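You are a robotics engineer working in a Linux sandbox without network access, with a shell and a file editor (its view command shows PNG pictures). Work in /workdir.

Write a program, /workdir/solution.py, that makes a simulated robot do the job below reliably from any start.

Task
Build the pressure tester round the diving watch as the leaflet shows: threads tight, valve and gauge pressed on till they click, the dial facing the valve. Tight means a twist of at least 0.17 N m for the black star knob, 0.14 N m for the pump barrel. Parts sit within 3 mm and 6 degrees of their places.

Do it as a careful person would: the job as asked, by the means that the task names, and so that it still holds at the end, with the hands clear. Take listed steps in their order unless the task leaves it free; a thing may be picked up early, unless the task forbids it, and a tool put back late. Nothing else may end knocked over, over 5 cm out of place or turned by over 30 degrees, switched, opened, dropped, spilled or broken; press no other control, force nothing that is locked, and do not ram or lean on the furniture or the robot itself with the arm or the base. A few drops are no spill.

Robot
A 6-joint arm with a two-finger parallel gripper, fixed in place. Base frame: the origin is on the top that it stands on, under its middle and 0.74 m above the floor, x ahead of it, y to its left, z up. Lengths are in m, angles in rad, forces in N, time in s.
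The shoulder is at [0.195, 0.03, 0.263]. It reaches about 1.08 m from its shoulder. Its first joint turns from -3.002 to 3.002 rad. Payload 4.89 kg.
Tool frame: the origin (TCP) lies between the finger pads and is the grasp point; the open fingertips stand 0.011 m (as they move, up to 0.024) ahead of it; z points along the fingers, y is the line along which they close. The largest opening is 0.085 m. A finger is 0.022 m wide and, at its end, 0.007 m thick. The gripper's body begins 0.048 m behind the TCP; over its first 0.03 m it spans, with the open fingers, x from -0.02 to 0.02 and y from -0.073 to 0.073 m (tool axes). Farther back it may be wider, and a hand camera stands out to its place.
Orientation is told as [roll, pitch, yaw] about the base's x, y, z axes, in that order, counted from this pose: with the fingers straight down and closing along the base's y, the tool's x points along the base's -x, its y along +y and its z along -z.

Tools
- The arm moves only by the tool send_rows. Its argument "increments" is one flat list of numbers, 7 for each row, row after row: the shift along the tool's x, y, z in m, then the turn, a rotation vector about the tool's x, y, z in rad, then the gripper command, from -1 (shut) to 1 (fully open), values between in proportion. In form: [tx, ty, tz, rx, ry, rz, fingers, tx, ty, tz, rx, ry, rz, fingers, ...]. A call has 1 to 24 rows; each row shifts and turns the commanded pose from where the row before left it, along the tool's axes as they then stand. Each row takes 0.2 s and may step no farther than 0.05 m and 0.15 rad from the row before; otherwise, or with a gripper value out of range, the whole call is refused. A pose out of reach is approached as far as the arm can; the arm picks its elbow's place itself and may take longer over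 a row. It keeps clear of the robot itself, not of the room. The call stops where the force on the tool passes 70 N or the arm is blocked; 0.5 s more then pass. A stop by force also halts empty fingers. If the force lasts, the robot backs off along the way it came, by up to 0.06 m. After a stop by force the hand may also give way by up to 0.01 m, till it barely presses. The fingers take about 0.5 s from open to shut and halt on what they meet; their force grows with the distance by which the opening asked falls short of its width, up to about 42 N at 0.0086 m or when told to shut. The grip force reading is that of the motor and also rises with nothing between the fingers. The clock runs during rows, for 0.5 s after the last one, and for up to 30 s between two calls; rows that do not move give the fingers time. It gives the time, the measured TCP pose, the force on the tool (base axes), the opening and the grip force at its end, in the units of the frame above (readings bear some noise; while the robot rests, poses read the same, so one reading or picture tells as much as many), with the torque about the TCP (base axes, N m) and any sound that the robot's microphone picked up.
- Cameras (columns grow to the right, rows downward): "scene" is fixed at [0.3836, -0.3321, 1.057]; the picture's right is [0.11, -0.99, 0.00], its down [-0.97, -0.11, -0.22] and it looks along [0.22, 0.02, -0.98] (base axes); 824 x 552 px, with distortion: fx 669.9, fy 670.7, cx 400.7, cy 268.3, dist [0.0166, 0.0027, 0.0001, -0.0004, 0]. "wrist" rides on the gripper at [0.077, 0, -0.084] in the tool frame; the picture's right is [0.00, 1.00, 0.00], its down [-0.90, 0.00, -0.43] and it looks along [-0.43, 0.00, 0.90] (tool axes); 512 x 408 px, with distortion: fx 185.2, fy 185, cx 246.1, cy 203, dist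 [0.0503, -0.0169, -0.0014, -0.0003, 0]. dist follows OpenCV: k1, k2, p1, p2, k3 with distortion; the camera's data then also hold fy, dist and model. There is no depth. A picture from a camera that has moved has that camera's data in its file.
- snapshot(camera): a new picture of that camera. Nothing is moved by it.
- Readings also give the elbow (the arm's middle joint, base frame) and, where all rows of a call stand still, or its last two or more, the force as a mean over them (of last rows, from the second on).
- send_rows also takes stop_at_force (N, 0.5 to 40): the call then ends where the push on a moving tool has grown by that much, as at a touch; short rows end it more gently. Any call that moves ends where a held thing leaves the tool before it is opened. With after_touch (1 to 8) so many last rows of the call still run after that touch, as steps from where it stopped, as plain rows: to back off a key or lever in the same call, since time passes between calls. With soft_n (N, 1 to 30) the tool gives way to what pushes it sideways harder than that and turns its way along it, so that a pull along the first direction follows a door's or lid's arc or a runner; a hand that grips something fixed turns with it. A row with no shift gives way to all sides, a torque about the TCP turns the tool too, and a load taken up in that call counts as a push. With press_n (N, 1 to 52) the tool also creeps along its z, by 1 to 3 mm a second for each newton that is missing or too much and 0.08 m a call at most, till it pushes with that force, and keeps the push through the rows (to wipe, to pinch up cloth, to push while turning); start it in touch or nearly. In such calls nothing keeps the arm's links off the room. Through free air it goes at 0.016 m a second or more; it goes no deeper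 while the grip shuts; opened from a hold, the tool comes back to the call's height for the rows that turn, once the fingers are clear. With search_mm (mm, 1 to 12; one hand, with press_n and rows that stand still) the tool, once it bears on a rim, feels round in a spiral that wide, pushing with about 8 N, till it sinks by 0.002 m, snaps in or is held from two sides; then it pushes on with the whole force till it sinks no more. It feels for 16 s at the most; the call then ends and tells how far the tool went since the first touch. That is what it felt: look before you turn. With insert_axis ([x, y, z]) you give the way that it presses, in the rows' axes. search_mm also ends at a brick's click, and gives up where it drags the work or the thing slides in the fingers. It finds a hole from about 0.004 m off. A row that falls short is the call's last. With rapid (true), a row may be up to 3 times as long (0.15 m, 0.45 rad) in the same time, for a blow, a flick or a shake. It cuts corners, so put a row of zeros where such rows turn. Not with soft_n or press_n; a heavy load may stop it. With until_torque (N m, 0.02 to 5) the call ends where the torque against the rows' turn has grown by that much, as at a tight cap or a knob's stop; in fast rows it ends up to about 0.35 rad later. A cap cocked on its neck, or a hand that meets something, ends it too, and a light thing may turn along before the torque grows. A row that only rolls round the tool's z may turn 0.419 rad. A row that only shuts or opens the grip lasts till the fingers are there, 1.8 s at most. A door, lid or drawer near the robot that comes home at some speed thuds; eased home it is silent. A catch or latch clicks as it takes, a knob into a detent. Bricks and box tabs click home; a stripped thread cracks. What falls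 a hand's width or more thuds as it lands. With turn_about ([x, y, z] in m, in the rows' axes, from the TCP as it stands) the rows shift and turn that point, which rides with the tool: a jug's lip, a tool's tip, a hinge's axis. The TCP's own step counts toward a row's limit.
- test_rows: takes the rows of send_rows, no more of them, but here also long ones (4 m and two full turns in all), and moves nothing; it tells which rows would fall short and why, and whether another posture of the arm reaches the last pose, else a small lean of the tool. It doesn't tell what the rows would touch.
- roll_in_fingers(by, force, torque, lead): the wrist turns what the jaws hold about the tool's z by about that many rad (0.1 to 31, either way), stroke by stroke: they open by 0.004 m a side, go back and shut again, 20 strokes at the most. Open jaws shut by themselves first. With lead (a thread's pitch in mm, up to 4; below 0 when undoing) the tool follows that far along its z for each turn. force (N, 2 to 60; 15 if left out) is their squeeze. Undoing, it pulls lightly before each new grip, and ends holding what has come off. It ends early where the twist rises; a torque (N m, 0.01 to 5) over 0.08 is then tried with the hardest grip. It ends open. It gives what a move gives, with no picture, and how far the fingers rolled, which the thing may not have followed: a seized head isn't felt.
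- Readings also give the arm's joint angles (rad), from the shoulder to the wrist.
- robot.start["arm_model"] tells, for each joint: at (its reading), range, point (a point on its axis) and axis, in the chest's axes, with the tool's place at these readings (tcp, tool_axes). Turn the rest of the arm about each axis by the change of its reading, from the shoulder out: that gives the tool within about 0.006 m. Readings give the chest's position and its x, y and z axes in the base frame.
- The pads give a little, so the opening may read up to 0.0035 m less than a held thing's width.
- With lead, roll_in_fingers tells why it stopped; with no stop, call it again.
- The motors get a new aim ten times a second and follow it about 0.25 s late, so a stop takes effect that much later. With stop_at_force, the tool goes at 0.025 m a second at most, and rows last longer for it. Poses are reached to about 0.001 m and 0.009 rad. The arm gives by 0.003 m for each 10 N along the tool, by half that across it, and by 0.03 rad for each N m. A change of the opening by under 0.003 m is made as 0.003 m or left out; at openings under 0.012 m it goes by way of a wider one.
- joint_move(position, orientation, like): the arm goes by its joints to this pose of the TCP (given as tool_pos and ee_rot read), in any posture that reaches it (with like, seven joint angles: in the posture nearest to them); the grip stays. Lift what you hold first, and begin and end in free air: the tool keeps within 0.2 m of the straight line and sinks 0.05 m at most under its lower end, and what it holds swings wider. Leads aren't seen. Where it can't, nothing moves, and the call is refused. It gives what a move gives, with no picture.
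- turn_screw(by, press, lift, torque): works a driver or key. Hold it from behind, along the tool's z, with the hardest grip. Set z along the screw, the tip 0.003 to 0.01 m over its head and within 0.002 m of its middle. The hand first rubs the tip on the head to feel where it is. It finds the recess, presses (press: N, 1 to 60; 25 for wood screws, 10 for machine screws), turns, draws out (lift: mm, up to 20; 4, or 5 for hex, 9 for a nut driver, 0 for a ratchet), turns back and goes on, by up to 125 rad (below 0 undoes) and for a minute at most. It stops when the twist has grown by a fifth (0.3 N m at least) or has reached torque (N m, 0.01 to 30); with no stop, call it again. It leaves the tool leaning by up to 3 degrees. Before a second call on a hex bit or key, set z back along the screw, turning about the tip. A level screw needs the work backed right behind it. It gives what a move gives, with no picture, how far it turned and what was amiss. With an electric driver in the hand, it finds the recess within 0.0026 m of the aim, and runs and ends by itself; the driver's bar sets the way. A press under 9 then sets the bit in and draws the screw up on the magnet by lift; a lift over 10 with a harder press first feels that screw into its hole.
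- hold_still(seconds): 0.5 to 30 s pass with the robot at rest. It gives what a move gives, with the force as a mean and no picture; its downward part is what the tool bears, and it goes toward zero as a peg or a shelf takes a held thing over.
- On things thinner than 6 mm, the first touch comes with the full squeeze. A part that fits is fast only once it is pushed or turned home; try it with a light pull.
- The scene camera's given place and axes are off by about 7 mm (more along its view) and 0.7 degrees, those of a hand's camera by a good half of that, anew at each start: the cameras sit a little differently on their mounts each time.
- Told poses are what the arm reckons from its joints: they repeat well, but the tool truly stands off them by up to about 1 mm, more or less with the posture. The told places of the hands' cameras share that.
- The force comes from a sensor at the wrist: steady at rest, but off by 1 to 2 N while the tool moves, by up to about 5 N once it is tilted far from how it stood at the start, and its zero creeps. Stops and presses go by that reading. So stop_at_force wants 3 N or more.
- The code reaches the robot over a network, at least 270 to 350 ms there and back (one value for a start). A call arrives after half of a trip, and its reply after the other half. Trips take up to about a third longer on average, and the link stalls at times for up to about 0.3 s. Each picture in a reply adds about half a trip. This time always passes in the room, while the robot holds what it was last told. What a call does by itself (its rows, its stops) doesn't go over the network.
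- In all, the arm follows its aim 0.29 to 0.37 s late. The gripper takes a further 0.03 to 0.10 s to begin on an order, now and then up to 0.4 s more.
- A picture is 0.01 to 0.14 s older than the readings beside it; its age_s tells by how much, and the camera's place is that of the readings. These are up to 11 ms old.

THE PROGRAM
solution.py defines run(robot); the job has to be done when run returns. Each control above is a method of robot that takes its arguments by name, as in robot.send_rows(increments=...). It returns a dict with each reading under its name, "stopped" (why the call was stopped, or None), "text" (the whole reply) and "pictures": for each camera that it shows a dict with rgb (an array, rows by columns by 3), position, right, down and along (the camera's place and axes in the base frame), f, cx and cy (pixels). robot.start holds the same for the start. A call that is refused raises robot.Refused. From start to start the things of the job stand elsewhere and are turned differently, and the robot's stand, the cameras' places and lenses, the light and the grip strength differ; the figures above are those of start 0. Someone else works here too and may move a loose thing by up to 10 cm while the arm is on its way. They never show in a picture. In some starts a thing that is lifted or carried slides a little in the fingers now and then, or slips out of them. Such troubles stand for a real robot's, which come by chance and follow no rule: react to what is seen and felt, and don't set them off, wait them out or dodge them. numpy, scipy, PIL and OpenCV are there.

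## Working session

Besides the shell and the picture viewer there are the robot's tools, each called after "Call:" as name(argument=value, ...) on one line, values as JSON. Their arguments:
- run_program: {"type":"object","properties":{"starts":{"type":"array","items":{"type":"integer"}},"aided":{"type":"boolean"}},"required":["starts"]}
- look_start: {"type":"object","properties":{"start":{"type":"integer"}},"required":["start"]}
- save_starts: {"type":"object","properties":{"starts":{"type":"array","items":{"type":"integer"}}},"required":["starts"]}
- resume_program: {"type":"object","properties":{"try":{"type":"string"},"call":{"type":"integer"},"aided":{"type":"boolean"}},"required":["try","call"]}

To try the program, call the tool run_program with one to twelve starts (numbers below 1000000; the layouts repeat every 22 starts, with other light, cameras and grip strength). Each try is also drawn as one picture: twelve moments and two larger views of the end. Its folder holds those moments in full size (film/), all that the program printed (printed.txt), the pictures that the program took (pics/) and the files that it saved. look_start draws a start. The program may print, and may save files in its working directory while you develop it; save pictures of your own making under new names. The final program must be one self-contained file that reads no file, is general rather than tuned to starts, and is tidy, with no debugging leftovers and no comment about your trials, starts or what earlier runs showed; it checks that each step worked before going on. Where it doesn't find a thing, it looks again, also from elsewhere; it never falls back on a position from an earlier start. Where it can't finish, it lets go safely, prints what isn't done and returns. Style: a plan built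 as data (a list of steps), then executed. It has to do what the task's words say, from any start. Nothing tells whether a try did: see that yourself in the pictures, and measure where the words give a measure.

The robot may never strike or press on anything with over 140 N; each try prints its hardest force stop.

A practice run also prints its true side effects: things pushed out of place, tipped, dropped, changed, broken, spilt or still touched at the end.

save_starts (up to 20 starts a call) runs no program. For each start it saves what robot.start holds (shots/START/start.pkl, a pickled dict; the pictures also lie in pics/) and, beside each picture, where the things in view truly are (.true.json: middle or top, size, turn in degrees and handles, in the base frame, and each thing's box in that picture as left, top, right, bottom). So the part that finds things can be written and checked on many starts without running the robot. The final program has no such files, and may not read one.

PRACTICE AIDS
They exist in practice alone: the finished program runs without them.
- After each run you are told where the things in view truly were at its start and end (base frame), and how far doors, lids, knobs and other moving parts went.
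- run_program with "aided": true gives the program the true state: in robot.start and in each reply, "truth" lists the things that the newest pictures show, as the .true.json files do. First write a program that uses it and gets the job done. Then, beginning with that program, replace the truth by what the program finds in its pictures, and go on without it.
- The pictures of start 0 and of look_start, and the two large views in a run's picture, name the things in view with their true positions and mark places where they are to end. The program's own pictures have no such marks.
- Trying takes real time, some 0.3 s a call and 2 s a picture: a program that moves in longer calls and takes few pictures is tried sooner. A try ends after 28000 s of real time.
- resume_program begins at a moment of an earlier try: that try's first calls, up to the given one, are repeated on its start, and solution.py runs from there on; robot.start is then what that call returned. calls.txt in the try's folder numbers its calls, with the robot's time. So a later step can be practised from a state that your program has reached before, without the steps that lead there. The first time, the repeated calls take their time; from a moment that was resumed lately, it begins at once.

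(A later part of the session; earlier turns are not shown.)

```bash
cd /workdir && cat src/00_head.py src/10_solid.py src/20_robot.py src/25_arm.py
```

```text
"""Builds the pressure tester round the diving watch, in the leaflet's order.

Every thing is modelled as a union of tubes and boxes. The same models serve to find the things in
the pictures, to choose grips and to keep the hand clear. Lengths are in m, but the tables of shapes
are in mm. Poses are 4 x 4 matrices in the robot's base frame.
"""
import heapq
import itertools
from dataclasses import dataclass, field
from functools import cached_property, lru_cache

import cv2
import numpy as np
from scipy import ndimage
from scipy.linalg import block_diag
from scipy.spatial.transform import Rotation

MM = 0.001
DEG = np.pi / 180
X, Y, Z = np.eye(3)


class Trouble(Exception):
    """Something did not go as planned; the step may be tried again."""


class Lost(Trouble):
    """The held part has left the fingers."""


class Moved(Trouble):
    """The tester is not where it was."""


class NoWay(Trouble):
    """The arm cannot get to a pose."""


# ---------------------------------------------------------------- poses

def frame(rotation=np.eye(3), position=(0, 0, 0)):
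    rotation, position = np.asarray(rotation, float), np.asarray(position, float)
    pose = np.zeros(np.broadcast_shapes(rotation.shape[:-2], position.shape[:-1]) + (4, 4))
    pose[..., :3, :3], pose[..., :3, 3], pose[..., 3, 3] = rotation, position, 1
    return pose


def shift(position):
    return frame(position=position)


def turn(axis, angle):
    vector = np.asarray(angle, float)[..., None] * np.asarray(axis, float)
    return frame(Rotation.from_rotvec(vector.reshape(-1, 3)).as_matrix().reshape(vector.shape + (3,)))


def inverse(pose):
    rotation = np.swapaxes(pose[..., :3, :3], -1, -2)
    return frame(rotation, -(rotation @ pose[..., :3, 3:])[..., 0])


def apply(pose, points):
    return points @ np.swapaxes(pose[..., :3, :3], -1, -2) + pose[..., None, :3, 3]


def spot(pose, point):
    return pose[..., :3, :3] @ np.asarray(point, float) + pose[..., :3, 3]


def to_step(pose):
    """A pose as six numbers: its shift and its rotation vector."""
    return np.concatenate([pose[..., :3, 3], Rotation.from_matrix(pose[..., :3, :3]).as_rotvec()], -1)


def from_step(step):
    return frame(Rotation.from_rotvec(step[..., 3:]).as_matrix(), step[..., :3])


def norm(vectors):
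    return np.linalg.norm(vectors, axis=-1)


def unit(vectors):
    return vectors / np.maximum(norm(vectors), 1e-12)[..., None]


def angle_between(a, b):
    return np.arccos(np.clip((unit(a) * unit(b)).sum(-1), -1, 1))


def swing(a, b):
    """The least turn that takes direction a to direction b."""
    axis = np.cross(a, b)
    return turn(unit(axis) if norm(axis) > 1e-9 else X, angle_between(a, b))


def heading(pose):
    return np.arctan2(pose[1, 0], pose[0, 0])


def wrap(angle, period=2 * np.pi):
    return (angle + period / 2) % period - period / 2


def round_about(count):
    return np.arange(count) * 2 * np.pi / count


def along(start, end, count):
    """Poses on the straight way from start to end, both included."""
    share = np.linspace(0, 1, count)[:, None]
    turned = Rotation.from_rotvec(share * to_step(inverse(start) @ end)[3:]).as_matrix()
    return frame(start[:3, :3] @ turned, start[:3, 3] + share * (end[:3, 3] - start[:3, 3]))
# ---------------------------------------------------------------- solids

NOTHING = -1
MAT, WOOD, BLUE, BLACK, METAL, BRASS, RED, ORANGE, GLASS, RIM, DIAL, STEEL, WHITE = COLOURS = range(13)


class Solid:
    """A union of boxes (half sizes) and tubes (outer radius, inner radius, half height)."""

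    def __init__(self, poses=np.zeros((0, 4, 4)), sizes=np.zeros((0, 3)), boxes=(), colours=()):
        self.poses, self.sizes = np.asarray(poses, float), np.asarray(sizes, float)
        self.boxes, self.colours = np.asarray(boxes, bool), np.asarray(colours, int)
        self.cache = {}

    def __len__(self):
        return len(self.boxes)

    def __add__(self, other):
        return union([self, other])

    def __getitem__(self, which):
        return Solid(self.poses[which], self.sizes[which], self.boxes[which], self.colours[which])

    def at(self, pose):
        return Solid(pose @ self.poses, self.sizes, self.boxes, self.colours)

    def bounds(self):
        """The lower and upper corners of an upright box round each piece."""
        axes = np.abs(self.poses[:, :3, :3])
        of_box = (axes @ self.sizes[..., None])[..., 0]
        of_tube = axes[..., 2] * self.sizes[:, 2:] + np.sqrt(np.abs(1 - axes[..., 2] ** 2)) * self.sizes[:, :1]
        half = np.where(self.boxes[:, None], of_box, of_tube)
        return self.poses[:, :3, 3] - half, self.poses[:, :3, 3] + half

    def within(self, low, high):
        lows, highs = self.bounds()
        return self[np.all((lows < high) & (highs > low), 1)]

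    def between(self, start, end, radius):
        """The pieces that may come within a radius of the line from start to end."""
        middles, line = self.poses[:, :3, 3] - start, end - start
        off = norm(middles - np.clip(middles @ line / (line @ line), 0, 1)[:, None] * line)
        return self[off < radius + norm(self.sizes)]

    def distance(self, points, cap):
        """The distance of each point from the solid, negative inside it and no more than cap."""
        flat = points.reshape(-1, 3)
        result = np.full(len(flat), float(cap))
        if not len(flat):
            return result.reshape(points.shape[:-1])
        x, y, z = np.ascontiguousarray(flat.T)
        near = self.within(np.array([x.min(), y.min(), z.min()]) - cap, np.array([x.max(), y.max(), z.max()]) + cap)
        lows, highs = near.bounds()
        for pose, size, is_box, low, high in zip(near.poses, near.sizes, near.boxes, lows - cap, highs + cap):
            index = np.flatnonzero((z < high[2]) & (x > low[0]) & (x < high[0]) & (y > low[1]) & (y < high[1]))
            local = np.abs(pose[:3, :3].T @ (flat[index] - pose[:3, 3]).T)
            if is_box:
                beyond = local - size[:, None]
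            else:
                radius = np.hypot(local[0], local[1])
                across = np.maximum(radius - size[0], size[1] - radius) if size[1] else radius - size[0]
                beyond = np.stack([across, local[2] - size[2]])
            gap = np.sqrt((np.maximum(beyond, 0) ** 2).sum(0)) + np.minimum(beyond.max(0), 0)
            result[index] = np.minimum(result[index], gap)
        return result.reshape(points.shape[:-1])

    def cast(self, origin, rays):
        """For rays from an origin: how far each goes till it meets a piece, and which piece that is."""
        origin = np.broadcast_to(origin, rays.shape).reshape(-1, 3).T.astype(np.float32)
        flat = rays.reshape(-1, 3).T.astype(np.float32)
        depth, piece = np.full(flat.shape[1], np.inf, np.float32), np.full(flat.shape[1], NOTHING)
        back = inverse(self.poses).astype(np.float32)
        with np.errstate(all="ignore"):
            for number, (pose, size, is_box) in enumerate(zip(back, self.sizes.astype(np.float32), self.boxes)):
                start, way = pose[:3, :3] @ origin + pose[:3, 3:], pose[:3, :3] @ flat + np.float32(2e-6)
                slabs = slice(0, 3) if is_box else slice(2, 3)
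                middle, half = -start[slabs] / way[slabs], np.abs(size[slabs, None] / way[slabs])
                enter, leave = (middle - half).max(0), (middle + half).min(0)
                if not is_box:
                    square = way[0] ** 2 + way[1] ** 2
                    middle = -(start[0] * way[0] + start[1] * way[1]) / square
                    miss = (start[0] * way[1] - start[1] * way[0]) ** 2 / square
                    half = np.sqrt((size[0] ** 2 - miss) / square)
                    enter, leave = np.maximum(enter, middle - half), np.minimum(leave, middle + half)
                    if size[1]:
                        half = np.sqrt((size[1] ** 2 - miss) / square)
                        enter = np.where(np.abs(enter - middle) < half, middle + half, enter)
                hit = (enter < leave) & (enter > 0) & (enter < depth)
                depth[hit], piece[hit] = enter[hit], number
        return depth.reshape(rays.shape[:-1]), piece.reshape(rays.shape[:-1])

    def colour_of(self, piece):
        return np.append(self.colours, NOTHING)[piece]

    def edges(self, spacing):
        """Points on the pieces' sharp edges, with the edges' directions and the pieces' numbers."""
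        if ("edges", spacing) not in self.cache:
            found = []
            for number, (pose, size, is_box) in enumerate(zip(self.poses, self.sizes, self.boxes)):
                lines = []
                if is_box:
                    for axis, a, b in itertools.product(range(3), (-1, 1), (-1, 1)):
                        share = spread(size[axis], spacing)
                        points = np.roll(np.stack([share, a + 0 * share, b + 0 * share], 1), axis, 1) * size
                        lines.append((points, np.tile(np.eye(3)[axis], (len(share), 1))))
                else:
                    for radius, side in itertools.product(size[:2][size[:2] > 0], (-1, 1)):
                        angle = round_about(max(8, int(2 * np.pi * radius / spacing)))
                        out = np.stack([np.cos(angle), np.sin(angle), 0 * angle], 1)
                        lines.append((out * radius + Z * side * size[2], np.cross(Z, out)))
                found += [(apply(pose, points), way @ pose[:3, :3].T, np.full(len(way), number)) for points, way in lines]
            points, ways, pieces = (np.concatenate(column) for column in zip(*found))
            first = unit(np.cross(ways, (0.36, 0.48, 0.8)))
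            angles = round_about(16)[:, None, None]
            circle = points + 0.2 * MM * (np.cos(angles) * first + np.sin(angles) * np.cross(ways, first))
            filled = np.stack([self[self.colours == colour].distance(circle, MM) < 0 for colour in set(self.colours)])
            share, own_share = filled.any(0).mean(0), filled.mean(1).max(0)
            true = (share < 0.9) & ((np.abs(share - 0.5) > 0.15) | (own_share < 0.35))
            true &= np.isin(np.arange(len(points)), np.unique(np.round(points / MM, 1), axis=0, return_index=True)[1])
            self.cache["edges", spacing] = points[true], ways[true], pieces[true]
        return self.cache["edges", spacing]

    def outline(self, eye, spacing):
        """The sharp edges, and the lines along which the tubes' walls turn away from the eye."""
        found = [self.edges(spacing)]
        for number in np.flatnonzero(~self.boxes):
            pose, size = self.poses[number], self.sizes[number]
            local = pose[:3, :3].T @ (eye - pose[:3, 3])
            if np.hypot(*local[:2]) > 1.2 * size[0] and size[2] > spacing / 2:
                share = spread(size[2], spacing)[:, None]
                for side in (-1, 1):
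                    angle = np.arctan2(local[1], local[0]) + side * np.arccos(size[0] / np.hypot(*local[:2]))
                    points = size[0] * np.array([np.cos(angle), np.sin(angle), 0]) + share * size[2] * Z
                    found.append((apply(pose, points), np.tile(pose[:3, 2], (len(share), 1)), np.full(len(share), number)))
        return [np.concatenate(column) for column in zip(*found)]

    @cached_property
    def middle(self):
        lows, highs = self.bounds()
        return (lows.min(0) + highs.max(0)) / 2

    @cached_property
    def centred(self):
        return self.at(shift(-self.middle))

    @cached_property
    def extent(self):
        """How far the solid reaches from its origin."""
        return norm(np.abs(self.bounds()).max((0, 1)))

    @cached_property
    def spacing(self):
        """A spacing of points that suits the solid's size."""
        lows, highs = self.bounds()
        return max(1.5 * MM, norm(highs.max(0) - lows.min(0)) / 60)

    def skin(self, spacing):
        """Points all over the solid's surface, its corners among them."""
        if ("skin", spacing) not in self.cache:
            found = []
            for pose, size, is_box in zip(self.poses, self.sizes, self.boxes):
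                grids = [np.linspace(-half, half, int(np.ceil(2 * half / spacing)) + 1) for half in size]
                if is_box:
                    points = np.stack(np.meshgrid(*grids), -1).reshape(-1, 3)
                    points = points[np.any(np.abs(points) > size - 1e-9, 1)]
                else:
                    radii = np.linspace(size[1], size[0], int(np.ceil((size[0] - size[1]) / spacing)) + 1)
                    rings = [(r, z) for r in radii for z in grids[2] if r == size[0] or abs(z) > size[2] - 1e-9]
                    points = np.array([(r * np.cos(a), r * np.sin(a), z) for r, z in rings
                                       for a in round_about(max(8, int(2 * np.pi * r / spacing)) if r else 1)])
                found.append(apply(pose, points))
            points = np.concatenate(found)
            self.cache["skin", spacing] = points[self.distance(points, MM) > -0.5 * MM]
        return self.cache["skin", spacing]


def spread(half, spacing):
    count = max(1, int(round(2 * half / spacing)))
    return (np.arange(count) + 0.5) / count * 2 - 1


def union(solids):
    solids = [Solid()] + list(solids)
    return Solid(*[np.concatenate([getattr(s, name) for s in solids]) for name in ("poses", "sizes", "boxes", "colours")])


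def tube(colour, radius, low, high, bore=0.0, x=0.0, y=0.0):
    return Solid([shift(np.array([x, y, (low + high) / 2]) * MM)], [np.array([radius, bore, (high - low) / 2]) * MM],
                 [False], [colour])


def block(colour, xs, ys, zs):
    spans = np.array([xs, ys, zs]) * MM
    return Solid([shift(spans.mean(1))], [np.abs(spans[:, 1] - spans[:, 0]) / 2], [True], [colour])


def bar(colour, start, end, across, width, thickness):
    """A box from start to end; its width lies along the direction across."""
    start, end = np.array(start, float), np.array(end, float)
    way, length = unit(end - start), norm(end - start)
    pose = frame(np.stack([across, np.cross(way, across), way], 1), start * MM)
    return block(colour, (-width / 2, width / 2), (-thickness / 2, thickness / 2), (0, length)).at(pose)


def copies(solid, angles):
    return union(solid.at(turn(Z, angle)) for angle in angles)
# ---------------------------------------------------------------- the robot's shape

WIDEST = 0.085
SHOULDER = np.array([0.06, 0, 0.263])
UPPER_ARM, FOREARM, SIDESTEP, WRIST, HAND = 0.425, 0.392, 0.134, 0.1, 0.242
JOINT_LOW = np.array([-2.967, -1.658, 0.035, -1.152, 0.25, -3.054])
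JOINT_HIGH = np.array([2.967, 1.955, 2.862, 4.765, 2.89, 3.054])
DOWN = frame(np.diag([-1.0, 1, -1]))
ROBOT_PLATE = block(BLACK, (-130, 150), (-210, 130), (58, 102))
ROBOT_BODY = ROBOT_PLATE + tube(BLACK, 30, 0, 1500, x=-89, y=-171)
ROBOT_COLUMN = tube(BLACK, 84, 60, 310, x=60)
CAMERA_MOUNT = shift((0.07685, 0, -0.0844)) @ turn(Y, -25.5 * DEG) @ turn(Z, 90 * DEG)
CAMERA_HOUSING = (bar(BLACK, (88.5, 0, -114), (77, 0, -90), Y, 38, 28)
                  + bar(BLACK, (36, 0, -126), (74, 0, -108), Y, 20, 14))
< truncated lines 334-352 >
... (-15, 15), (-44, 44), (-106, -68)),
                  block(BLACK, (-15, 15), (-28, 28), (-68, -49)), tube(BLACK, 38.5, -200, -106),
                  block(BLACK, (-56, -31), (-17, 17), (-123, -86))])


def gripper(opening):
    return gripper_shape(int(round(np.clip(opening, 0, WIDEST) / MM)))


@lru_cache(None)
def hand_shape_points(opening_mm, fine):
    solid = gripper_shape(opening_mm) + CAMERA_HOUSING
    points = np.concatenate([solid[[0, 1, 6, 7]].skin(3 * MM), solid.skin(6 * MM)]) if fine else solid.skin(24 * MM)
    return points[np.unique(np.round(points / (2 * MM)), axis=0, return_index=True)[1]]


def hand_points(opening, fine=False):
    return hand_shape_points(int(round(np.clip(opening, 0, WIDEST) / MM)), fine)


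def links(joints):
    """The tool's poses, and the arm's corners from the shoulder to the wrist, for rows of joint angles."""
    pan, lift, bend, pitch, yaw, roll = np.atleast_2d(joints).T[..., None]
    out = np.cos(pan) * X + np.sin(pan) * Y
    side = np.cross(Z, out)
    elbow = SHOULDER + UPPER_ARM * (np.sin(lift) * out + np.cos(lift) * Z)
    first = elbow + FOREARM * (np.sin(lift + bend) * out + np.cos(lift + bend) * Z)
    droop = lift + bend - pitch
    ahead = np.cos(droop) * out - np.sin(droop) * Z
    second = first + SIDESTEP * side
    third = second + WRIST * ahead
    z = np.cos(yaw) * side - np.sin(yaw) * np.cross(ahead, side)
    x = -ahead * np.cos(roll) - np.cross(z, ahead) * np.sin(roll)
    corners = (SHOULDER + 0.135 * side, elbow + 0.135 * side, elbow + 0.019 * side, first + 0.019 * side, first, second, third)
    return frame(np.stack([x, np.cross(z, x), z], -1), third + HAND * z), corners


def joints_for(poses):
    """Joint angles for tool poses, in the posture that the arm starts in; NaN where there are none."""
    poses = poses.reshape(-1, 4, 4)
    x, z = poses[:, :3, 0], poses[:, :3, 2]
    wrist = poses[:, :3, 3] - HAND * z - SHOULDER
    with np.errstate(invalid="ignore"):
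        pan = np.arctan2(wrist[:, 1], wrist[:, 0]) - np.arcsin(SIDESTEP / np.hypot(wrist[:, 0], wrist[:, 1]))
        out = np.cos(pan)[:, None] * X + np.sin(pan)[:, None] * Y
        yaw = np.arccos((z * np.cross(Z, out)).sum(1))
        droop = np.arctan2(-(z * out).sum(1), -z[:, 2])
        ahead = np.cos(droop)[:, None] * out - np.sin(droop)[:, None] * Z
        far, high = (wrist * out).sum(1) - WRIST * np.cos(droop), wrist[:, 2] + WRIST * np.sin(droop)
        bend = np.arccos((far ** 2 + high ** 2 - UPPER_ARM ** 2 - FOREARM ** 2) / (2 * UPPER_ARM * FOREARM))
        lift = np.arctan2(far, high) - np.arctan2(FOREARM * np.sin(bend), UPPER_ARM + FOREARM * np.cos(bend))
        pitch = wrap(lift + bend - droop - 1.8) + 1.8
        roll = np.arctan2(-(np.cross(z, ahead) * x).sum(1), -(ahead * x).sum(1))
    return np.stack([pan, lift, bend, pitch, yaw, roll], 1)


ARM_LINKS = ((0, 1, 8, 0.080), (2, 3, 12, 0.070), (4, 5, 4, 0.066), (5, 6, 3, 0.057))
HAND_BALLS = np.array([(0, s * 68, z, 24) for s in (1, -1) for z in (-89, -65, -42)]
                      + [(0, s * 47, z, 15) for s in (1, -1) for z in (-20, 5)]
                      + [(83, 0, -102, 24), (-43, 0, -104, 26)] + [(0, 0, z, 45) for z in (-85, -130, -180, -230)]) * MM


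def arm_balls(corners):
    """Balls that cover the arm's links: their middles and their radii."""
    middles = [corners[a] + (corners[b] - corners[a]) * share for a, b, count, _ in ARM_LINKS
               for share in np.linspace(0, 1, count)]
    return np.stack(middles, 1), np.concatenate([[radius] * count for _, _, count, radius in ARM_LINKS])


def arm_shape(joints):
    """A rough solid round the arm and the hand."""
    poses, corners = links(joints)
    middles, radii = arm_balls(corners)
    balls = zip(np.vstack([middles[0], apply(poses[0], HAND_BALLS[:, :3])]), np.append(radii, HAND_BALLS[:, 3]) / MM)
    return union(tube(BLACK, radius, -0.8 * radius, 0.8 * radius).at(shift(middle)) for middle, radius in balls)


def off_line(points, start, end):
    line, offset = (end - start)[:, None], points - start[:, None]
    return norm(offset - np.clip((offset * line).sum(-1) / (line * line).sum(-1), 0, 1)[..., None] * line)


def arm_room(joints, world, cap=0.03):
    """The least gap that the arm keeps from the robot itself and from the world; -1 beyond its joints' ranges."""
    room = np.full(len(joints), -1.0)
    slack = np.minimum(joints - JOINT_LOW, JOINT_HIGH - joints)
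    valid = np.all(slack > 0.03, 1) & (joints[:, 2] > 0.2)
    if valid.any():
        poses, corners = links(joints[valid])
        arm, arm_radii = arm_balls(corners)
        balls = np.concatenate([arm, apply(poses, HAND_BALLS[:, :3])], 1)
        radii = np.concatenate([arm_radii, HAND_BALLS[:, 3]])
        outer, hand = slice(20, None), slice(len(arm_radii), None)
        gaps = [ROBOT_BODY.distance(balls, 0.12) - radii,
                ROBOT_COLUMN.distance(balls[:, 10:], 0.12) - radii[10:],
                off_line(balls[:, outer], corners[0], corners[1]) - 0.074 - radii[outer],
                off_line(balls[:, hand], corners[2], corners[3]) - 0.052 - radii[hand],
                world.distance(arm[:, 7:], 0.12) - arm_radii[7:] - 0.005]
        room[valid] = np.minimum(np.concatenate(gaps, 1).min(1), cap)
    return room


def room_for(points, poses, world, cap):
    """The least gap between points that ride on the tool and the world, for each of the tool's poses."""
    poses = poses.reshape(-1, 4, 4)
    batch = max(1, 150000 // len(points))
    gaps = [world.distance(apply(poses[i:i + batch], points), cap).min(1) for i in range(0, len(poses), batch)]
    return np.concatenate(gaps) if gaps else np.zeros(0)
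# ---------------------------------------------------------------- moving the arm

GIVE = np.array([0.00015, 0.00015, 0.0003])
FAST, CARRY, SLOW = 0.045, 0.03, 0.008
ABOVE_ALL = 0.105
NEUTRAL_JOINTS = np.array([[pan, lift, bend, lift + bend, np.pi / 2, 0] for pan in np.arange(-1.7, 1.7, 0.45)
                           for lift, bend in ((0.15, 1.7), (0.45, 1.35))])


class Arm:
    """Sends motions and keeps the latest readings."""

    def __init__(self, robot):
        self.robot = robot
        self.asked = WIDEST
        self.rest_force = np.zeros(3)
        self.offset = np.zeros(3)
        self.clicks = 0
        self.carry()
        self.note(robot.start)

    def carry(self, solid=Solid(), in_hand=np.eye(4)):
        """Notes what rides in the fingers."""
        self.held = solid.at(in_hand)
        self.carried = apply(in_hand, solid.skin(8 * MM)) if len(solid) else np.zeros((0, 3))

    def points(self, fine=False):
        return np.concatenate([hand_points(self.opening, fine), self.carried])

    def note(self, reply):
        self.reply = reply
        self.pose = frame(Rotation.from_euler("xyz", reply["ee_rot"]).as_matrix(), reply["tool_pos"] + self.offset) @ DOWN
        self.joints = np.delete(reply["joint angles"], 2)
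        self.opening = reply["opening"]
        self.grip_force = reply["gripper_force"]
        self.force = np.array(reply.get("mean force", reply["wrist_force"]))
        self.twist = -self.pose[:3, 2] @ reply["torque"]
        self.clicks += "click" in reply["text"]
        return reply

    def agree_with(self, tool):
        """Draws the readings toward the tool's place as the hand's camera tells it."""
        change = 0.3 * np.clip(tool[:3, 3] - self.pose[:3, 3], -MM, MM)
        self.offset, self.pose = self.offset + change, shift(change) @ self.pose

    @property
    def load(self):
        """The force on the tool, less what it read when last in free air."""
        return self.force - self.rest_force

    @property
    def aim(self):
        """The commanded pose, which lies beyond the measured one by what the arm gives under load."""
        if norm(self.load) < 3:
            return self.pose
        return self.pose @ shift(-GIVE * (self.pose[:3, :3].T @ self.load))

    def tare(self):
        self.rest_force = self.force

    def rows(self, steps):
        fingers = np.full((len(steps), 1), np.clip(2 * self.asked / WIDEST - 1, -1, 1))
        return np.hstack([steps, fingers]).ravel().tolist()

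    def send(self, steps, **options):
        """Runs rows, and says whether a force or twist stopped them."""
        for first in range(0, len(steps), 24):
            try:
                reply = self.note(self.robot.send_rows(increments=self.rows(steps[first:first + 24]), **options))
            except self.robot.Refused as refusal:
                raise Trouble(f"a move was refused: {refusal}")
            if reply["stopped"] and "left the tool" in reply["stopped"]:
                raise Lost("the part slipped out of the fingers")
            if reply["stopped"]:
                return True
            if any(key.startswith("out of reach") for key in reply):
                raise Trouble("a pose was out of reach")
        return False

    def wait(self, rows=1, **options):
        return self.send(np.zeros((rows, 6)), **options)

    def grip(self, opening, steps=np.zeros((0, 6)), **options):
        """Opens or shuts the fingers, and then runs rows."""
        self.asked = float(np.clip(opening, 0, WIDEST))
        return self.send(np.vstack([np.zeros(6), steps]), **options)

    def open_wide(self, world):
        """Opens the empty fingers fully, first rising as far as that needs."""
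        if self.asked < WIDEST and not len(self.held):
            poses = shift(np.outer((0, 0.02, 0.04, 0.07, 0.1, 0.14), Z)) @ self.pose
            self.line(poses[np.argmax(room_for(hand_points(WIDEST), poses, world, 0.015))], CARRY)
            self.grip(WIDEST)

    def steps_to(self, goal, pace):
        start = self.aim
        size = max(norm(goal[:3, 3] - start[:3, 3]) / pace, norm(to_step(inverse(start) @ goal)[3:]) / min(0.14, 8 * pace))
        poses = along(start, goal, int(size) + 2)
        return to_step(inverse(poses[:-1]) @ poses[1:])

    def line(self, goal, pace=SLOW, **options):
        return self.send(self.steps_to(goal, pace), **options)

    def push(self, force):
        """Pushes straight down with about that force, allowing for the way in which the arm gives."""
        return self.line(self.pose @ shift(GIVE * (self.pose[:3, :3].T @ (-Z * force))), 0.002)

    def settle(self, goal, within=0.25 * MM):
        """Takes out what is left between the measured pose and the goal."""
        for _ in range(3):
            error = to_step(inverse(self.pose) @ goal)
            if norm(error[:3]) < within and norm(error[3:]) < 12 * within:
                return
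            self.send(np.vstack([self.steps_to(goal, SLOW), np.zeros(6)]))

    def accepts(self, poses):
        """Whether the robot itself finds this way within reach."""
        poses = np.concatenate([self.pose[None], poses])
        poses = poses[np.unique(np.linspace(0, len(poses) - 1, 25).round().astype(int))]
        try:
            reply = self.robot.test_rows(increments=self.rows(to_step(inverse(poses[:-1]) @ poses[1:])))
        except self.robot.Refused:
            return False
        return "would fall short" not in reply

    def follow(self, poses, pace):
        """Runs through closely spaced poses, easing in and out."""
        poses = np.concatenate([self.aim[None], poses])
        steps = to_step(inverse(poses[:-1]) @ poses[1:])
        length = np.concatenate([[0], np.cumsum(np.maximum(norm(steps[:, :3]) / pace, norm(steps[:, 3:]) / (3 * pace)) + 1e-6)])
        strides = np.ones(int(length[-1]) + 3)
        strides[[0, -2, -1]] = 0.5, 0.6, 0.2
        marks = np.interp(np.cumsum(strides) / strides.sum() * length[-1], length, np.arange(len(poses)))
        index = np.minimum(marks.astype(int), len(steps) - 1)
        stops = np.concatenate([poses[:1], poses[index] @ from_step(steps[index] * (marks - index)[:, None])])
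        if self.send(to_step(inverse(stops[:-1]) @ stops[1:])):
            raise Trouble("the arm met something on its way")


def joint_way(start, end):
    return np.linspace(start, end, int(np.abs((end - start) * (1.6, 1.6, 1.2, 0.8, 0.8, 0.35)).max() / 0.04) + 2)


def find_way(start, goal, points, world, barred=()):
    """A clear way for the arm and for points that ride on the tool, or None. Between its ends it keeps above all parts."""
    ends = np.stack([start, goal])
    poses = links(ends)[0]
    lifts = [shift(Z * height) @ poses for height in (0.04, 0.09, 0.15, 0.22)]
    backs = [poses @ shift(-Z * depth) for depth in (0.05, 0.12)]
    neutral = np.concatenate([NEUTRAL_JOINTS + np.eye(6)[5] * roll for roll in ends[:, 5]])
    nodes = np.concatenate([joints_for(np.concatenate(lifts + backs)), neutral])
    nodes = np.concatenate([ends, nodes[arm_room(nodes, world) > 0.008]])
    wanted, spare = 0.025, 0.008
    end_room, end_arm_room = room_for(points, poses, world, wanted), arm_room(ends, world, spare)
    end_height = apply(poses, points)[..., 2].min(1)

    def is_clear(a, b):
        way = joint_way(nodes[a], nodes[b])
        tool = links(way)[0]
        off_end = norm(tool[:, None, :3, 3] - poses[:, :3, 3])
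        aside = norm(tool[:, None, :2, 3] - poses[:, :2, 3])
        if np.any(apply(tool, points)[..., 2].min(1) < np.minimum(ABOVE_ALL, (end_height + aside).min(1) - 0.04)):
            return False
        if np.any(arm_room(way, world) < np.minimum(spare, (end_arm_room - 0.004 + 0.05 * off_end).min(1))):
            return False
        need = np.minimum(wanted, (end_room - 0.002 + 0.1 * off_end).min(1))
        return np.all(room_for(points, tool, world, 2 * wanted) >= need)

    cost = norm((nodes[:, None] - nodes) * (1.5, 1.5, 1, 0.5, 0.5, 0.3)) + 0.15
    queue, done = [(0, 0, (0,))], set()
    while queue:
        _, spent, route = heapq.heappop(queue)
        node = route[-1]
        if node in done or route[-2:] in barred or (len(route) > 1 and not is_clear(*route[-2:])):
            continue
        if node == 1:
            return route, np.concatenate([joint_way(nodes[a], nodes[b])[1:] for a, b in zip(route, route[1:])])
        done.add(node)
        for other in set(range(len(nodes))) - done:
            total = spent + cost[node, other]
            heapq.heappush(queue, (total + (other != 1) * cost[other, 1], total, route + (other,)))
    return None


def travel(arm, goal, world):
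    """Takes the tool through free air to a pose."""
    target, barred = joints_for(goal)[0], set()
    for _ in range(4):
        way = None if np.isnan(target).any() else find_way(joints_for(arm.pose)[0], target, arm.points(), world, barred)
        if way is None:
            break
        route, joints = way
        poses = links(joints)[0]
        if arm_room(joints, Solid()).min() > 0.02 or arm.accepts(poses):
            arm.follow(poses, CARRY if len(arm.held) else FAST)
            arm.tare()
            return
        barred.add(route[-2:] if len(barred) % 2 == 0 else route[:2])
    raise NoWay("no clear way for the arm")
```

```bash
cd /workdir && sed -n 1,42p src/20_robot.py; cat src/30_parts.py src/40_view.py
```

```text
# ---------------------------------------------------------------- the robot's shape

WIDEST = 0.085
SHOULDER = np.array([0.06, 0, 0.263])
UPPER_ARM, FOREARM, SIDESTEP, WRIST, HAND = 0.425, 0.392, 0.134, 0.1, 0.242
JOINT_LOW = np.array([-2.967, -1.658, 0.035, -1.152, 0.25, -3.054])
JOINT_HIGH = np.array([2.967, 1.955, 2.862, 4.765, 2.89, 3.054])
DOWN = frame(np.diag([-1.0, 1, -1]))
ROBOT_PLATE = block(BLACK, (-130, 150), (-210, 130), (58, 102))
ROBOT_BODY = ROBOT_PLATE + tube(BLACK, 30, 0, 1500, x=-89, y=-171)
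ROBOT_COLUMN = tube(BLACK, 84, 60, 310, x=60)
CAMERA_MOUNT = shift((0.07685, 0, -0.0844)) @ turn(Y, -25.5 * DEG) @ turn(Z, 90 * DEG)
CAMERA_HOUSING = (bar(BLACK, (88.5, 0, -114), (77, 0, -90), Y, 38, 28)
                  + bar(BLACK, (36, 0, -126), (74, 0, -108), Y, 20, 14))


def fingertip(opening):
    """How far the fingertips stand ahead of the TCP."""
    return min(np.sqrt(0.05715 ** 2 - (opening / 2 - 0.0049) ** 2) - 0.0320, 0.0246)


@lru_cache(None)
def gripper_shape(opening_mm):
    half, tip = opening_mm / 2, fingertip(opening_mm * MM) / MM
    knee = (0, np.interp(opening_mm, (0, 60, 85), (57, 66, 67.5)), np.interp(opening_mm, (0, 60, 85), (-64, -82, -89)))
    ankle = (0, half + 26, tip - 50)
    finger = union([block(BLACK, (-11, 11), (half, half + 7), (tip - 37.5, tip)),
                    block(BLACK, (-8, 8), (half + 7, half + 14), (tip - 42, tip - 6)),
                    block(BLACK, (-13.5, 13.5), (half + 1, half + 34), (tip - 56, tip - 41)),
                    bar(BLACK, (0, 12.7, -80), (0, half + 7.5, tip - 43), X, 38, 14),
                    bar(BLACK, ankle, knee, X, 27, 17),
                    bar(BLACK, (0, 30, -84), np.add(knee, (0, 7, 0)), X, 25, 20)])
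    return union([copies(finger, (0, np.pi)), block(BLACK, (-15, 15), (-44, 44), (-106, -68)),
                  block(BLACK, (-15, 15), (-28, 28), (-68, -49)), tube(BLACK, 38.5, -200, -106),
                  block(BLACK, (-56, -31), (-17, 17), (-123, -86))])


def gripper(opening):
    return gripper_shape(int(round(np.clip(opening, 0, WIDEST) / MM)))


@lru_cache(None)
# ---------------------------------------------------------------- the things' shapes
# A part's z is the axis along which it goes on, and its origin is the middle of its lower end.

ROD_CIRCLE, ROD_ANGLES = 46, np.array([90, 210, 330]) * DEG
PLATE_TOP, STUD_X, VALVE_Y = 22, 98.1, -25.7

BASE = union([block(BLUE, (-64, 124.5), (-61.3, 56.5), (1, 22)),
              tube(METAL, 25.1, 22, 31, bore=4.2), tube(BLACK, 4.2, 22, 22.5),
              tube(METAL, 11.8, 22, 25.4, x=STUD_X), tube(METAL, 5, 25.4, 33.4, x=STUD_X),
              copies(tube(STEEL, 2.7, 22, 133, x=ROD_CIRCLE) + tube(METAL, 4.8, 22, 25.6, x=ROD_CIRCLE), ROD_ANGLES)])
RING = tube(BLACK, 30, 1.5, 3.5, bore=25.2)
STAND = union([tube(BLACK, 4, 0, 9), tube(BLACK, 8.6, 9, 12), tube(BLACK, 6, 12, 33), tube(BLACK, 18, 33, 38.3)])
WATCH = union([tube(METAL, 14.2, 0, 3.5), tube(METAL, 16.7, 3.5, 10), tube(BLACK, 16.7, 10, 12.8, bore=13.9),
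               tube(DIAL, 13.9, 10, 12.5), block(METAL, (-1.8, 1.8), (-20, -16.5), (4.7, 8.3)),
               copies(union([block(METAL, (13, 20), (8.5, 10.7), (3.5, 8)), block(METAL, (13, 20), (-10.7, -8.5), (3.5, 8)),
                             block(METAL, (18.3, 19.7), (-8.5, 8.5), (4, 5.4))]), (0, np.pi))])
CYLINDER = tube(GLASS, 29.5, 0, 79.5, bore=26.5) + tube(RIM, 29.5, 79.5, 80, bore=26.5)
LIP_SEAL = tube(ORANGE, 24.3, 0, 5.8, bore=19.9) + tube(ORANGE, 29.9, 5.8, 12, bore=19.9)
LID = union([tube(METAL, 34, 0, 9), tube(METAL, 11.9, 9, 25), tube(BRASS, 3.5, 25, 34),
             tube(BRASS, 5.4, 9, 12, y=VALVE_Y), tube(BRASS, 2.9, 12, 19.5, y=VALVE_Y),
             copies(block(METAL, (28, ROD_CIRCLE - 3), (-10.1, 10.1), (0, 9))
                    + tube(METAL, 10.1, 0, 9, bore=2.9, x=ROD_CIRCLE), ROD_ANGLES)])
KNOB = union([tube(BRASS, 7, 0, 5, bore=2.8), tube(BLACK, 10.9, 5, 15.4, bore=2.7),
              copies(tube(BLACK, 4.5, 5, 15.4, x=7.9), round_about(6))])
VALVE = tube(BRASS, 5.8, 0, 14) + tube(RED, 6.8, 14, 24.6)
GAUGE = tube(BRASS, 7.8, 0, 21, bore=4.5) + union([tube(BLACK, 24.8, -9, 7.5), tube(METAL, 24.8, 7.5, 9.5, bore=22),
                                                   tube(WHITE, 22, 7.5, 9)]).at(shift(43.9 * MM * Z) @ turn(X, np.pi / 2))
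BARREL = union([tube(BRASS, 11.7, 0, 13, bore=5), tube(BRASS, 10.9, 13, 77.7, bore=8.5), tube(BRASS, 12.7, 77.7, 92, bore=8.5)])
PLUNGER = union([tube(WHITE, 7.6, 0, 12.5), tube(WHITE, 5.5, 12.5, 17), tube(STEEL, 3, 17, 60.5), tube(BLACK, 7.8, 60.5, 68),
                 tube(BLACK, 10, 68, 72.5), tube(RED, 13.8, 72.5, 89.3)])

SEAL_BOARD = union([block(WOOD, (-96, 96), (-139.7, 139.7), (0, 8)), tube(WOOD, 18, 8, 15, bore=15, x=-53.5, y=-5.5),
                    tube(WOOD, 8.2, 8, 19, bore=4.5, x=41.5, y=-11.3)]
                   + [block(WOOD, (-96, -18), (y - 3, y + 3), (8, 16)) for y in (-82.8, -107)])
PUMP_BOARD = union([block(WOOD, (-96, 96), (-139.7, 139.7), (0, 8)), tube(WOOD, 17, 8, 17.5, x=-12.2, y=-80),
                    tube(WOOD, 11, 8, 44, bore=8.5, x=46.5, y=96.5)]
                   + [tube(WOOD, 3.2, 8, 17, x=x, y=y) for x, y in ((-55, 25), (-55.5, 103), (58, 10))])
KNOB_BOARD = block(WOOD, (-90, 90), (-29.7, 29.7), (0, 8))
GEAR_BOARD = block(WOOD, (-88, 88), (-139, 139), (0, 8))
GEARS = union([block(BRASS, (18, 84), (-130, 130), (8, 62))]
              + [tube(BRASS, radius, 8, 45, x=-47, y=y) + tube(BRASS, 8, 45, 62, x=-47, y=y)
                 for y, radius in ((-98, 32), (-18, 23), (48, 18), (102, 17))])
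LEAFLET = block(WHITE, (-211, 211), (0, 303), (-4, 0)).at(turn(X, 60 * DEG))
LEAFLET_FOOT = (block(WHITE, (-210, 210), (3, 96), (-1, 0)) + block(BLUE, (67, 174), (14, 82), (0, 0.4))).at(turn(X, 60 * DEG))


def tilts(direction, *degrees):
    """A direction, and others all round it at the given angles."""
    rings = [turn(Z, round_about(int(round(np.sin(angle * DEG) * 24)))) @ turn(Y, angle * DEG) for angle in degrees]
    return np.concatenate([swing(Z, direction) @ ring for ring in [np.eye(4)[None]] + rings])[:, :3, 2]


ANY_WAY_UP = turn(Y, np.arange(0, 181, 15) * DEG)[:, :3, 2]
UPRIGHT = Z[None]


@dataclass(eq=False)
class Kind:
    """A sort of thing: its shape, which of its directions may point up, and the heights on which it may rest."""
    name: str
    solid: Solid
    ups: np.ndarray
    folds: int = 0
    floors: tuple = (0, 8, PLATE_TOP)
    turns: int = 24
    grain: float = 4 * MM
    faintness: float = 0


base = Kind("tester base", BASE, UPRIGHT, 1, (0,), 48, 8 * MM)
leaflet = Kind("leaflet", LEAFLET_FOOT, UPRIGHT, 1, (0,), 90, 12 * MM)
seal_board = Kind("seal board", SEAL_BOARD, UPRIGHT, 1, (0,), 72, 8 * MM)
pump_board = Kind("pump board", PUMP_BOARD, UPRIGHT, 1, (0,), 72, 8 * MM)
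knob_board = Kind("knob board", KNOB_BOARD, UPRIGHT, 1, (0,), 72, 8 * MM)
gear_board = Kind("gear board", GEAR_BOARD, UPRIGHT, 1, (0,), 72, 8 * MM)
ring = Kind("black seal ring", RING, ANY_WAY_UP[:3], floors=(0, 8, 16, PLATE_TOP, 24))
stand = Kind("watch stand", STAND, ANY_WAY_UP)
watch = Kind("diving watch", WATCH, np.vstack([tilts(Z, 16, 32), tilts(-Z, 20)]), 1)
laid_ring = Kind("black seal ring with its mirror image in the boss", tube(BLACK, 30, 1.5, 3.5), ring.ups)
cylinder = Kind("clear cylinder", CYLINDER, ANY_WAY_UP[[0, 1, 5, 6]], faintness=0.1)
lip_seal = Kind("orange lip seal", LIP_SEAL, ANY_WAY_UP[[0, 1, 2, 10, 11, 12]])
lid = Kind("chamber lid", LID, tilts(Z, 14), 1, turns=36)
knob = Kind("black star knob", KNOB, ANY_WAY_UP, 6)
valve = Kind("red bleed valve", VALVE, ANY_WAY_UP)
gauge = Kind("pressure gauge", GAUGE, np.vstack([tilts(Y, 16), tilts(-Y, 16), tilts(Z, 16), [X, -X]]), 1)
barrel = Kind("pump barrel", BARREL, ANY_WAY_UP[[0, 5, 6, 7, 12]], turns=36)
plunger = Kind("pump plunger", PLUNGER, ANY_WAY_UP[[0, 5, 6, 7, 12]], turns=36, faintness=0.06)
# ---------------------------------------------------------------- pictures

# Shades of each colour: log(red / green), log(blue / green) and log brightness, then the spread of each.
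SHADES = [(MAT, -.14, -.18, .1, .02, .02, .25), (MAT, -.13, -.19, -.4, .03, .03, .3),
          (WOOD, .17, -.27, .1, .025, .035, .25), (WOOD, .2, -.32, -.5, .04, .06, .35),
          (NOTHING, -.06, -.21, 0, .035, .02, .3), (NOTHING, .02, -.235, 0, .035, .022, .3), (NOTHING, .09, -.255, 0, .035, .025, .3),
          (BLUE, -.19, .23, -.15, .06, .05, .25), (BLUE, -.16, .13, -.7, .06, .07, .3), (BLUE, -.1, .13, .15, .04, .04, .15),
          (BLACK, .02, -.01, -.95, .045, .05, .3), (BLACK, .02, 0, -.45, .03, .035, .2),
          (BLACK, .09, -.12, -.65, .04, .05, .2), (BLACK, -.05, -.08, -.65, .035, .04, .2),
          (METAL, .01, 0, .25, .03, .035, .3), (METAL, .02, -.03, -.3, .06, .06, .3),
          (BRASS, .22, -.64, -.25, .08, .08, .35), (BRASS, .1, -.45, .2, .05, .11, .25), (BRASS, .03, -.15, .5, .03, .1, .1),
          (RED, .85, -.1, -.45, .14, .07, .35), (RED, .55, -.12, -.3, .15, .06, .4),
          (ORANGE, .61, -.38, -.2, .05, .04, .25), (ORANGE, .6, -.37, -.9, .08, .07, .3),
          (GLASS, -.19, -.13, -.1, .025, .025, .2), (GLASS, -.1, -.125, -.1, .035, .028, .2),
          (GLASS, -.02, -.145, -.1, .035, .028, .2), (GLASS, .06, -.18, -.1, .035, .025, .2),
          (RIM, -.135, -.096, 0, .025, .022, .15), (RIM, -.054, -.04, .1, .035, .03, .2),
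          (RIM, -.01, -.105, 0, .035, .022, .15), (RIM, .07, -.155, 0, .028, .022, .15),
          (DIAL, -.13, .15, -.5, .07, .07, .35), (DIAL, -.03, .04, .1, .04, .04, .35),
          (STEEL, -.03, -.02, -.2, .12, .14, .35),
          (WHITE, .03, -.04, .4, .03, .04, .25), (WHITE, .04, -.08, -.05, .05, .05, .25)]
SHADE_LOW, SHADE_STEP, SHADE_COUNT = np.array([-.6, -1.1, -2]), np.array([.02, .02, .1]), (90, 90, 28)
MAT_COLOUR = np.array([0.85, 1, 0.81])
WHITE_LEVEL = 25000


@lru_cache(None)
def likeness_table():
    """For every shade, how well it fits each colour: from -1 to 1, stored as 0 to 200."""
    axes = [low + step * (np.arange(count) + 0.5) for low, step, count in zip(SHADE_LOW, SHADE_STEP, SHADE_COUNT)]
    density, count = np.zeros((len(COLOURS) + 1,) + SHADE_COUNT, np.float32), np.zeros(len(COLOURS) + 1)
    for colour, *numbers in SHADES:
        bells = [np.exp(-0.5 * ((axis - mean) / width) ** 2) / width for axis, mean, width in zip(axes, numbers, numbers[3:])]
        density[colour] += np.einsum("i,j,k->ijk", *bells)
        count[colour] += 1
    density = density.reshape(len(count), -1).T / count
    share = np.full(len(count), 0.03)
    share[[MAT, WOOD, NOTHING, RIM]] = 0.12, 0.12, 0.12, 0
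    odds = np.log((density[:, :-1] + 1) / (density @ share + 1.5)[:, None])
    return np.round(np.clip(odds, -2, 2) * 50 + 100).astype(np.uint8)


def shade_index(samples):
    logs = np.log(samples.astype(np.float32) / WHITE_LEVEL + 0.15)
    shades = (logs[..., 0] - logs[..., 1], logs[..., 2] - logs[..., 1], logs.mean(-1))
    return np.ravel_multi_index([((s - low) / step).astype(int) for s, low, step in zip(shades, SHADE_LOW, SHADE_STEP)],
                                SHADE_COUNT, mode="clip")


def likeness(samples, colours):
    return likeness_table()[shade_index(samples), colours] / 100 - 1


class Camera:
    """What is learnt about a camera on the way: how it truly sits on its mount, and how it shows the mat."""

    def __init__(self):
        self.error = np.eye(4)
        self.mat = np.array([140.0, 165, 135])


class View:
    """A picture, freed of distortion and colour cast, and the pose from which it was taken."""

    def __init__(self, picture, camera, tool=None, opening=WIDEST, held=Solid()):
        self.camera, self.tool, self.opening, self.held = camera, tool, opening, held
        self.focal, self.middle = picture["f"], np.array([picture["cx"], picture["cy"]])
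        lens = np.array([[self.focal, 0, self.middle[0]], [0, picture["fy"], self.middle[1]], [0, 0, 1]])
        ideal = np.array([[self.focal, 0, self.middle[0]], [0, self.focal, self.middle[1]], [0, 0, 1]])
        self.size = picture["rgb"].shape[1::-1]
        maps = cv2.initUndistortRectifyMap(lens, np.array(picture["dist"], float), None, ideal, self.size, cv2.CV_32FC1)
        self.filled = ((maps[0] > 1) & (maps[0] < self.size[0] - 2) & (maps[1] > 1) & (maps[1] < self.size[1] - 2))[::2, ::2]
        image = cv2.GaussianBlur(picture["rgb"].astype(np.float32), (0, 0), 0.6)
        some = image[::3, ::3].reshape(-1, 3)
        green = some[(some[:, 1] > 1.07 * some[:, [0, 2]].max(1)) & (some[:, 1] > 90)]
        if len(green) > 0.03 * len(some):
            camera.mat = np.median(green, 0)
        image = cv2.remap(image, *maps, cv2.INTER_CUBIC) * (WHITE_LEVEL * MAT_COLOUR / camera.mat)
        self.image = np.clip(image, 0, 65535).astype(np.uint16)
        axes = np.stack([picture["right"], picture["down"], picture["along"]], 1)
        self.told = frame(Rotation.from_matrix(axes).as_matrix(), picture["position"])
        self.depths = {}

    @property
    def pose(self):
        return self.told @ self.camera.error

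    @property
    def eye(self):
        return self.pose[:3, 3]

    def project(self, points):
        """The pixels and depths of points."""
        local = (points - self.eye) @ self.pose[:3, :3]
        return self.focal * local[..., :2] / np.maximum(local[..., 2:], 1e-3) + self.middle, local[..., 2]

    def rays(self, pixels):
        flat = (pixels - self.middle) / self.focal
        return np.concatenate([flat, np.ones_like(flat[..., :1])], -1) @ self.pose[:3, :3].T

    def grid(self):
        """Every second pixel."""
        return np.stack(np.meshgrid(*map(np.arange, self.filled.shape[::-1])), -1) * 2 + 0.5

    def free_depths(self):
        """How far the camera sees, at the grid's pixels, before the robot or what it holds gets in the way."""
        key = (self.held, tuple(np.round(self.camera.error[:3, 3] / MM)))
        if key not in self.depths:
            robot = ROBOT_PLATE if self.tool is None else ROBOT_PLATE + (gripper(self.opening) + self.held).at(self.tool)
            depths = np.where(self.filled, np.minimum(robot.cast(self.eye, self.rays(self.grid()))[0], 9), 0)
            self.depths = {key: ndimage.minimum_filter(depths, 3, mode="constant")}
        return self.depths[key]

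    def free_depth(self, pixels):
        index = np.clip(pixels // 2, 0, np.array(self.filled.shape[::-1]) - 1).astype(int)
        return self.free_depths()[index[..., 1], index[..., 0]]

    def sees(self, points):
        pixels, depth = self.project(points)
        return (depth > 0.02) & (depth < self.free_depth(pixels))

    def sample(self, pixels):
        return cv2.remap(self.image, pixels.astype(np.float32), None, cv2.INTER_LINEAR).astype(np.float32)


# ---------------------------------------------------------------- fitting shapes to pictures

@dataclass
class Match:
    """How the edges of a shape lie against those in a picture."""
    points: np.ndarray
    pieces: np.ndarray
    slopes: np.ndarray
    offsets: np.ndarray
    weights: np.ndarray
    clear: np.ndarray


def match_edges(view, solid, pose, reach, others=Solid()):
    """Looks for the solid's edges in the picture, up to reach pixels from where they are expected."""
    eye = spot(inverse(pose), view.eye)
    points, ways, pieces = solid.outline(eye, solid.spacing)
    seen = view.sees(apply(pose, points))
    points, ways, pieces = points[seen], ways[seen], pieces[seen]
    around = others.between(view.eye, pose[:3, 3], solid.extent).at(inverse(pose))
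    scene = solid + around[around.colours != GLASS]
    seen = scene[scene.colours != GLASS].cast(eye, points - eye)[0] > 1 - 0.8 * MM / norm(points - eye)
    points, ways, pieces = points[seen], ways[seen], pieces[seen]
    if not len(points):
        return None
    to_camera = inverse(view.pose) @ pose
    local, ways = apply(to_camera, points), ways @ to_camera[:3, :3].T
    flat = local[:, :2] / local[:, 2:]
    ahead = ways[:, :2] - flat * ways[:, 2:]
    across = unit(ahead)[:, ::-1] * (1, -1)
    slopes = np.hstack([across, -(across * flat).sum(1, keepdims=True)]) * view.focal / local[:, 2:]
    steps = np.arange(-2 * reach - 3, 2 * reach + 4) / 2
    pixels = (view.focal * flat + view.middle)[:, None] + steps[:, None] * across[:, None]
    profile = sum(view.sample(pixels + side * unit(ahead)[:, None]) for side in (-1, 0, 1)) / 3

    change = (profile[:, 2:] - profile[:, :-2]) / WHITE_LEVEL
    grey = change.mean(-1, keepdims=True)
    contrast = norm(grey + (change - grey) * np.where(np.isin(solid.colours[pieces], (GLASS, RIM)), 4, 2)[:, None, None])
    before, here, after = contrast[:, 1:-3], contrast[:, 2:-2], contrast[:, 3:-1]

    beside = view.rays(pixels[:, 2 * reach + 3 + np.array([-2, 2])]) @ pose[:3, :3]
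    first, second = solid.colour_of(solid.cast(eye, beside)[1]).T
    agreement = 1
    for own, other, side in ((first, second, profile[:, :-6]), (second, first, profile[:, 6:])):
        fits = np.where((own == NOTHING)[:, None], 0.4 - 0.6 * likeness(side, other[:, None]), likeness(side, own[:, None]))
        agreement = agreement * np.clip(0.65 + 0.55 * fits, 0.15, 1)

    strength = np.where((here > before) & (here >= after), here ** 2 / (here ** 2 + 0.06 ** 2), 0) * agreement
    steps = steps[3:-3]
    best = np.arange(len(points)), (strength * here ** 0.3 * np.exp(-0.7 * (steps / reach) ** 2)).argmax(1)
    offsets = steps[best[1]] + 0.25 * (after - before)[best] / np.maximum((2 * here - before - after)[best], 1e-6)
    clear = np.minimum(norm(ahead) * 1.5, 1) * np.where(first == second, 0.25, 1)
    return Match(points, pieces, slopes, np.where(strength[best] > 0, offsets, 0), strength[best] * clear, clear)


def spread_of(shift_mm, turn_deg):
    """The information matrix for a pose that is known to so much along and about its axes."""
    return np.diag(np.concatenate([np.broadcast_to(shift_mm, 3) * MM, np.broadcast_to(turn_deg, 3) * DEG]) ** -2.0)


LOOSE = spread_of(5, 8)
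MOUNT = spread_of(4, 0.5)


def fit(views, solid, pose, reaches=(5, 4, 3, 2, 2), known=LOOSE, others=Solid(), camera=None):
    """The pose at which the solid's edges fit the pictures best. A camera's mount is corrected with it."""
    prior = pose
    for reach in reaches:
        rows, offsets, weights = [np.zeros((0, 12))], [np.zeros(0)], [np.zeros(0)]
        for view in views:
            match = match_edges(view, solid, pose, reach, others)
            if match:
                to_camera = inverse(view.pose) @ pose
                own = match.slopes @ to_camera[:3, :3]
                mount = -np.hstack([match.slopes, np.cross(apply(to_camera, match.points), match.slopes)])
                rows.append(np.hstack([own, np.cross(match.points, own), mount * (view.camera is camera)]))
                offsets.append(match.offsets)
                weights.append(match.weights)
        rows, offsets, weights = np.concatenate(rows), np.concatenate(offsets), np.concatenate(weights)
        held = block_diag(known, MOUNT)
        pull = -held @ np.concatenate([to_step(inverse(prior) @ pose), to_step(camera.error if camera else np.eye(4))])
        step = np.zeros(12)
        for width in np.array([1.5, 0.9, 0.6, 0.45]) * reach:
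            trust = weights / (1 + ((offsets - rows @ step) / width) ** 2) ** 2
            step = np.linalg.solve((rows.T * trust) @ rows + held, rows.T @ (trust * offsets) + pull)
        pose = pose @ from_step(step[:6])
        if camera:
            camera.error = camera.error @ from_step(step[6:])
    return pose


def edge_score(views, solid, pose, others=Solid()):
    """The share of the solid's edges that the pictures show where they should be."""
    matches = [match for match in (match_edges(view, solid, pose, 2, others) for view in views) if match]
    found = sum((match.weights * np.exp(-match.offsets ** 2)).sum() for match in matches)
    return found / (sum(match.clear.sum() for match in matches) + 5)


def colour_score(views, solid, pose, others=Solid()):
    """How well the pictures show the solid's colours inside its outline, and others just outside: -1 to 1."""
    placed, inside, outside = solid.at(pose), [], []
    for view in views:
        pixels = view.project(apply(pose, solid.edges(solid.spacing)[0]))[0]
        low, high = np.maximum(pixels.min(0) - 5, 0), np.minimum(pixels.max(0) + 5, view.size)
        if np.any(high - low < 8):
            continue
        stride = max(1, np.sqrt(np.prod(high - low)) / 45)
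        grid = np.stack(np.meshgrid(*[np.arange(a, b, stride) for a, b in zip(low, high)]), -1)
        rays = view.rays(grid)
        depth, piece = placed.cast(view.eye, rays)
        if np.all(piece == NOTHING):
            continue
        gap, nearest = ndimage.distance_transform_edt(piece == NOTHING, return_indices=True)
        around = others.between(view.eye, pose[:3, 3], solid.extent)
        cover = np.minimum(around[around.colours != GLASS].cast(view.eye, rays)[0], view.free_depth(grid))
        seen = depth[tuple(nearest)] < cover + 2 * MM
        fits = likeness(view.sample(grid), solid.colours[piece[tuple(nearest)]])
        inside.extend(fits[seen & (gap == 0)])
        outside.extend(-fits[seen & (gap * stride > 1.5) & (gap <= max(1.5, 4 / stride))])
    return 0.65 * np.sum(inside) / (len(inside) + 20) + 0.35 * np.sum(outside) / (len(outside) + 20)


def score(views, solid, pose, others=Solid()):
    return (edge_score(views, solid, pose, others) + colour_score(views, solid, pose, others)) / 2
```

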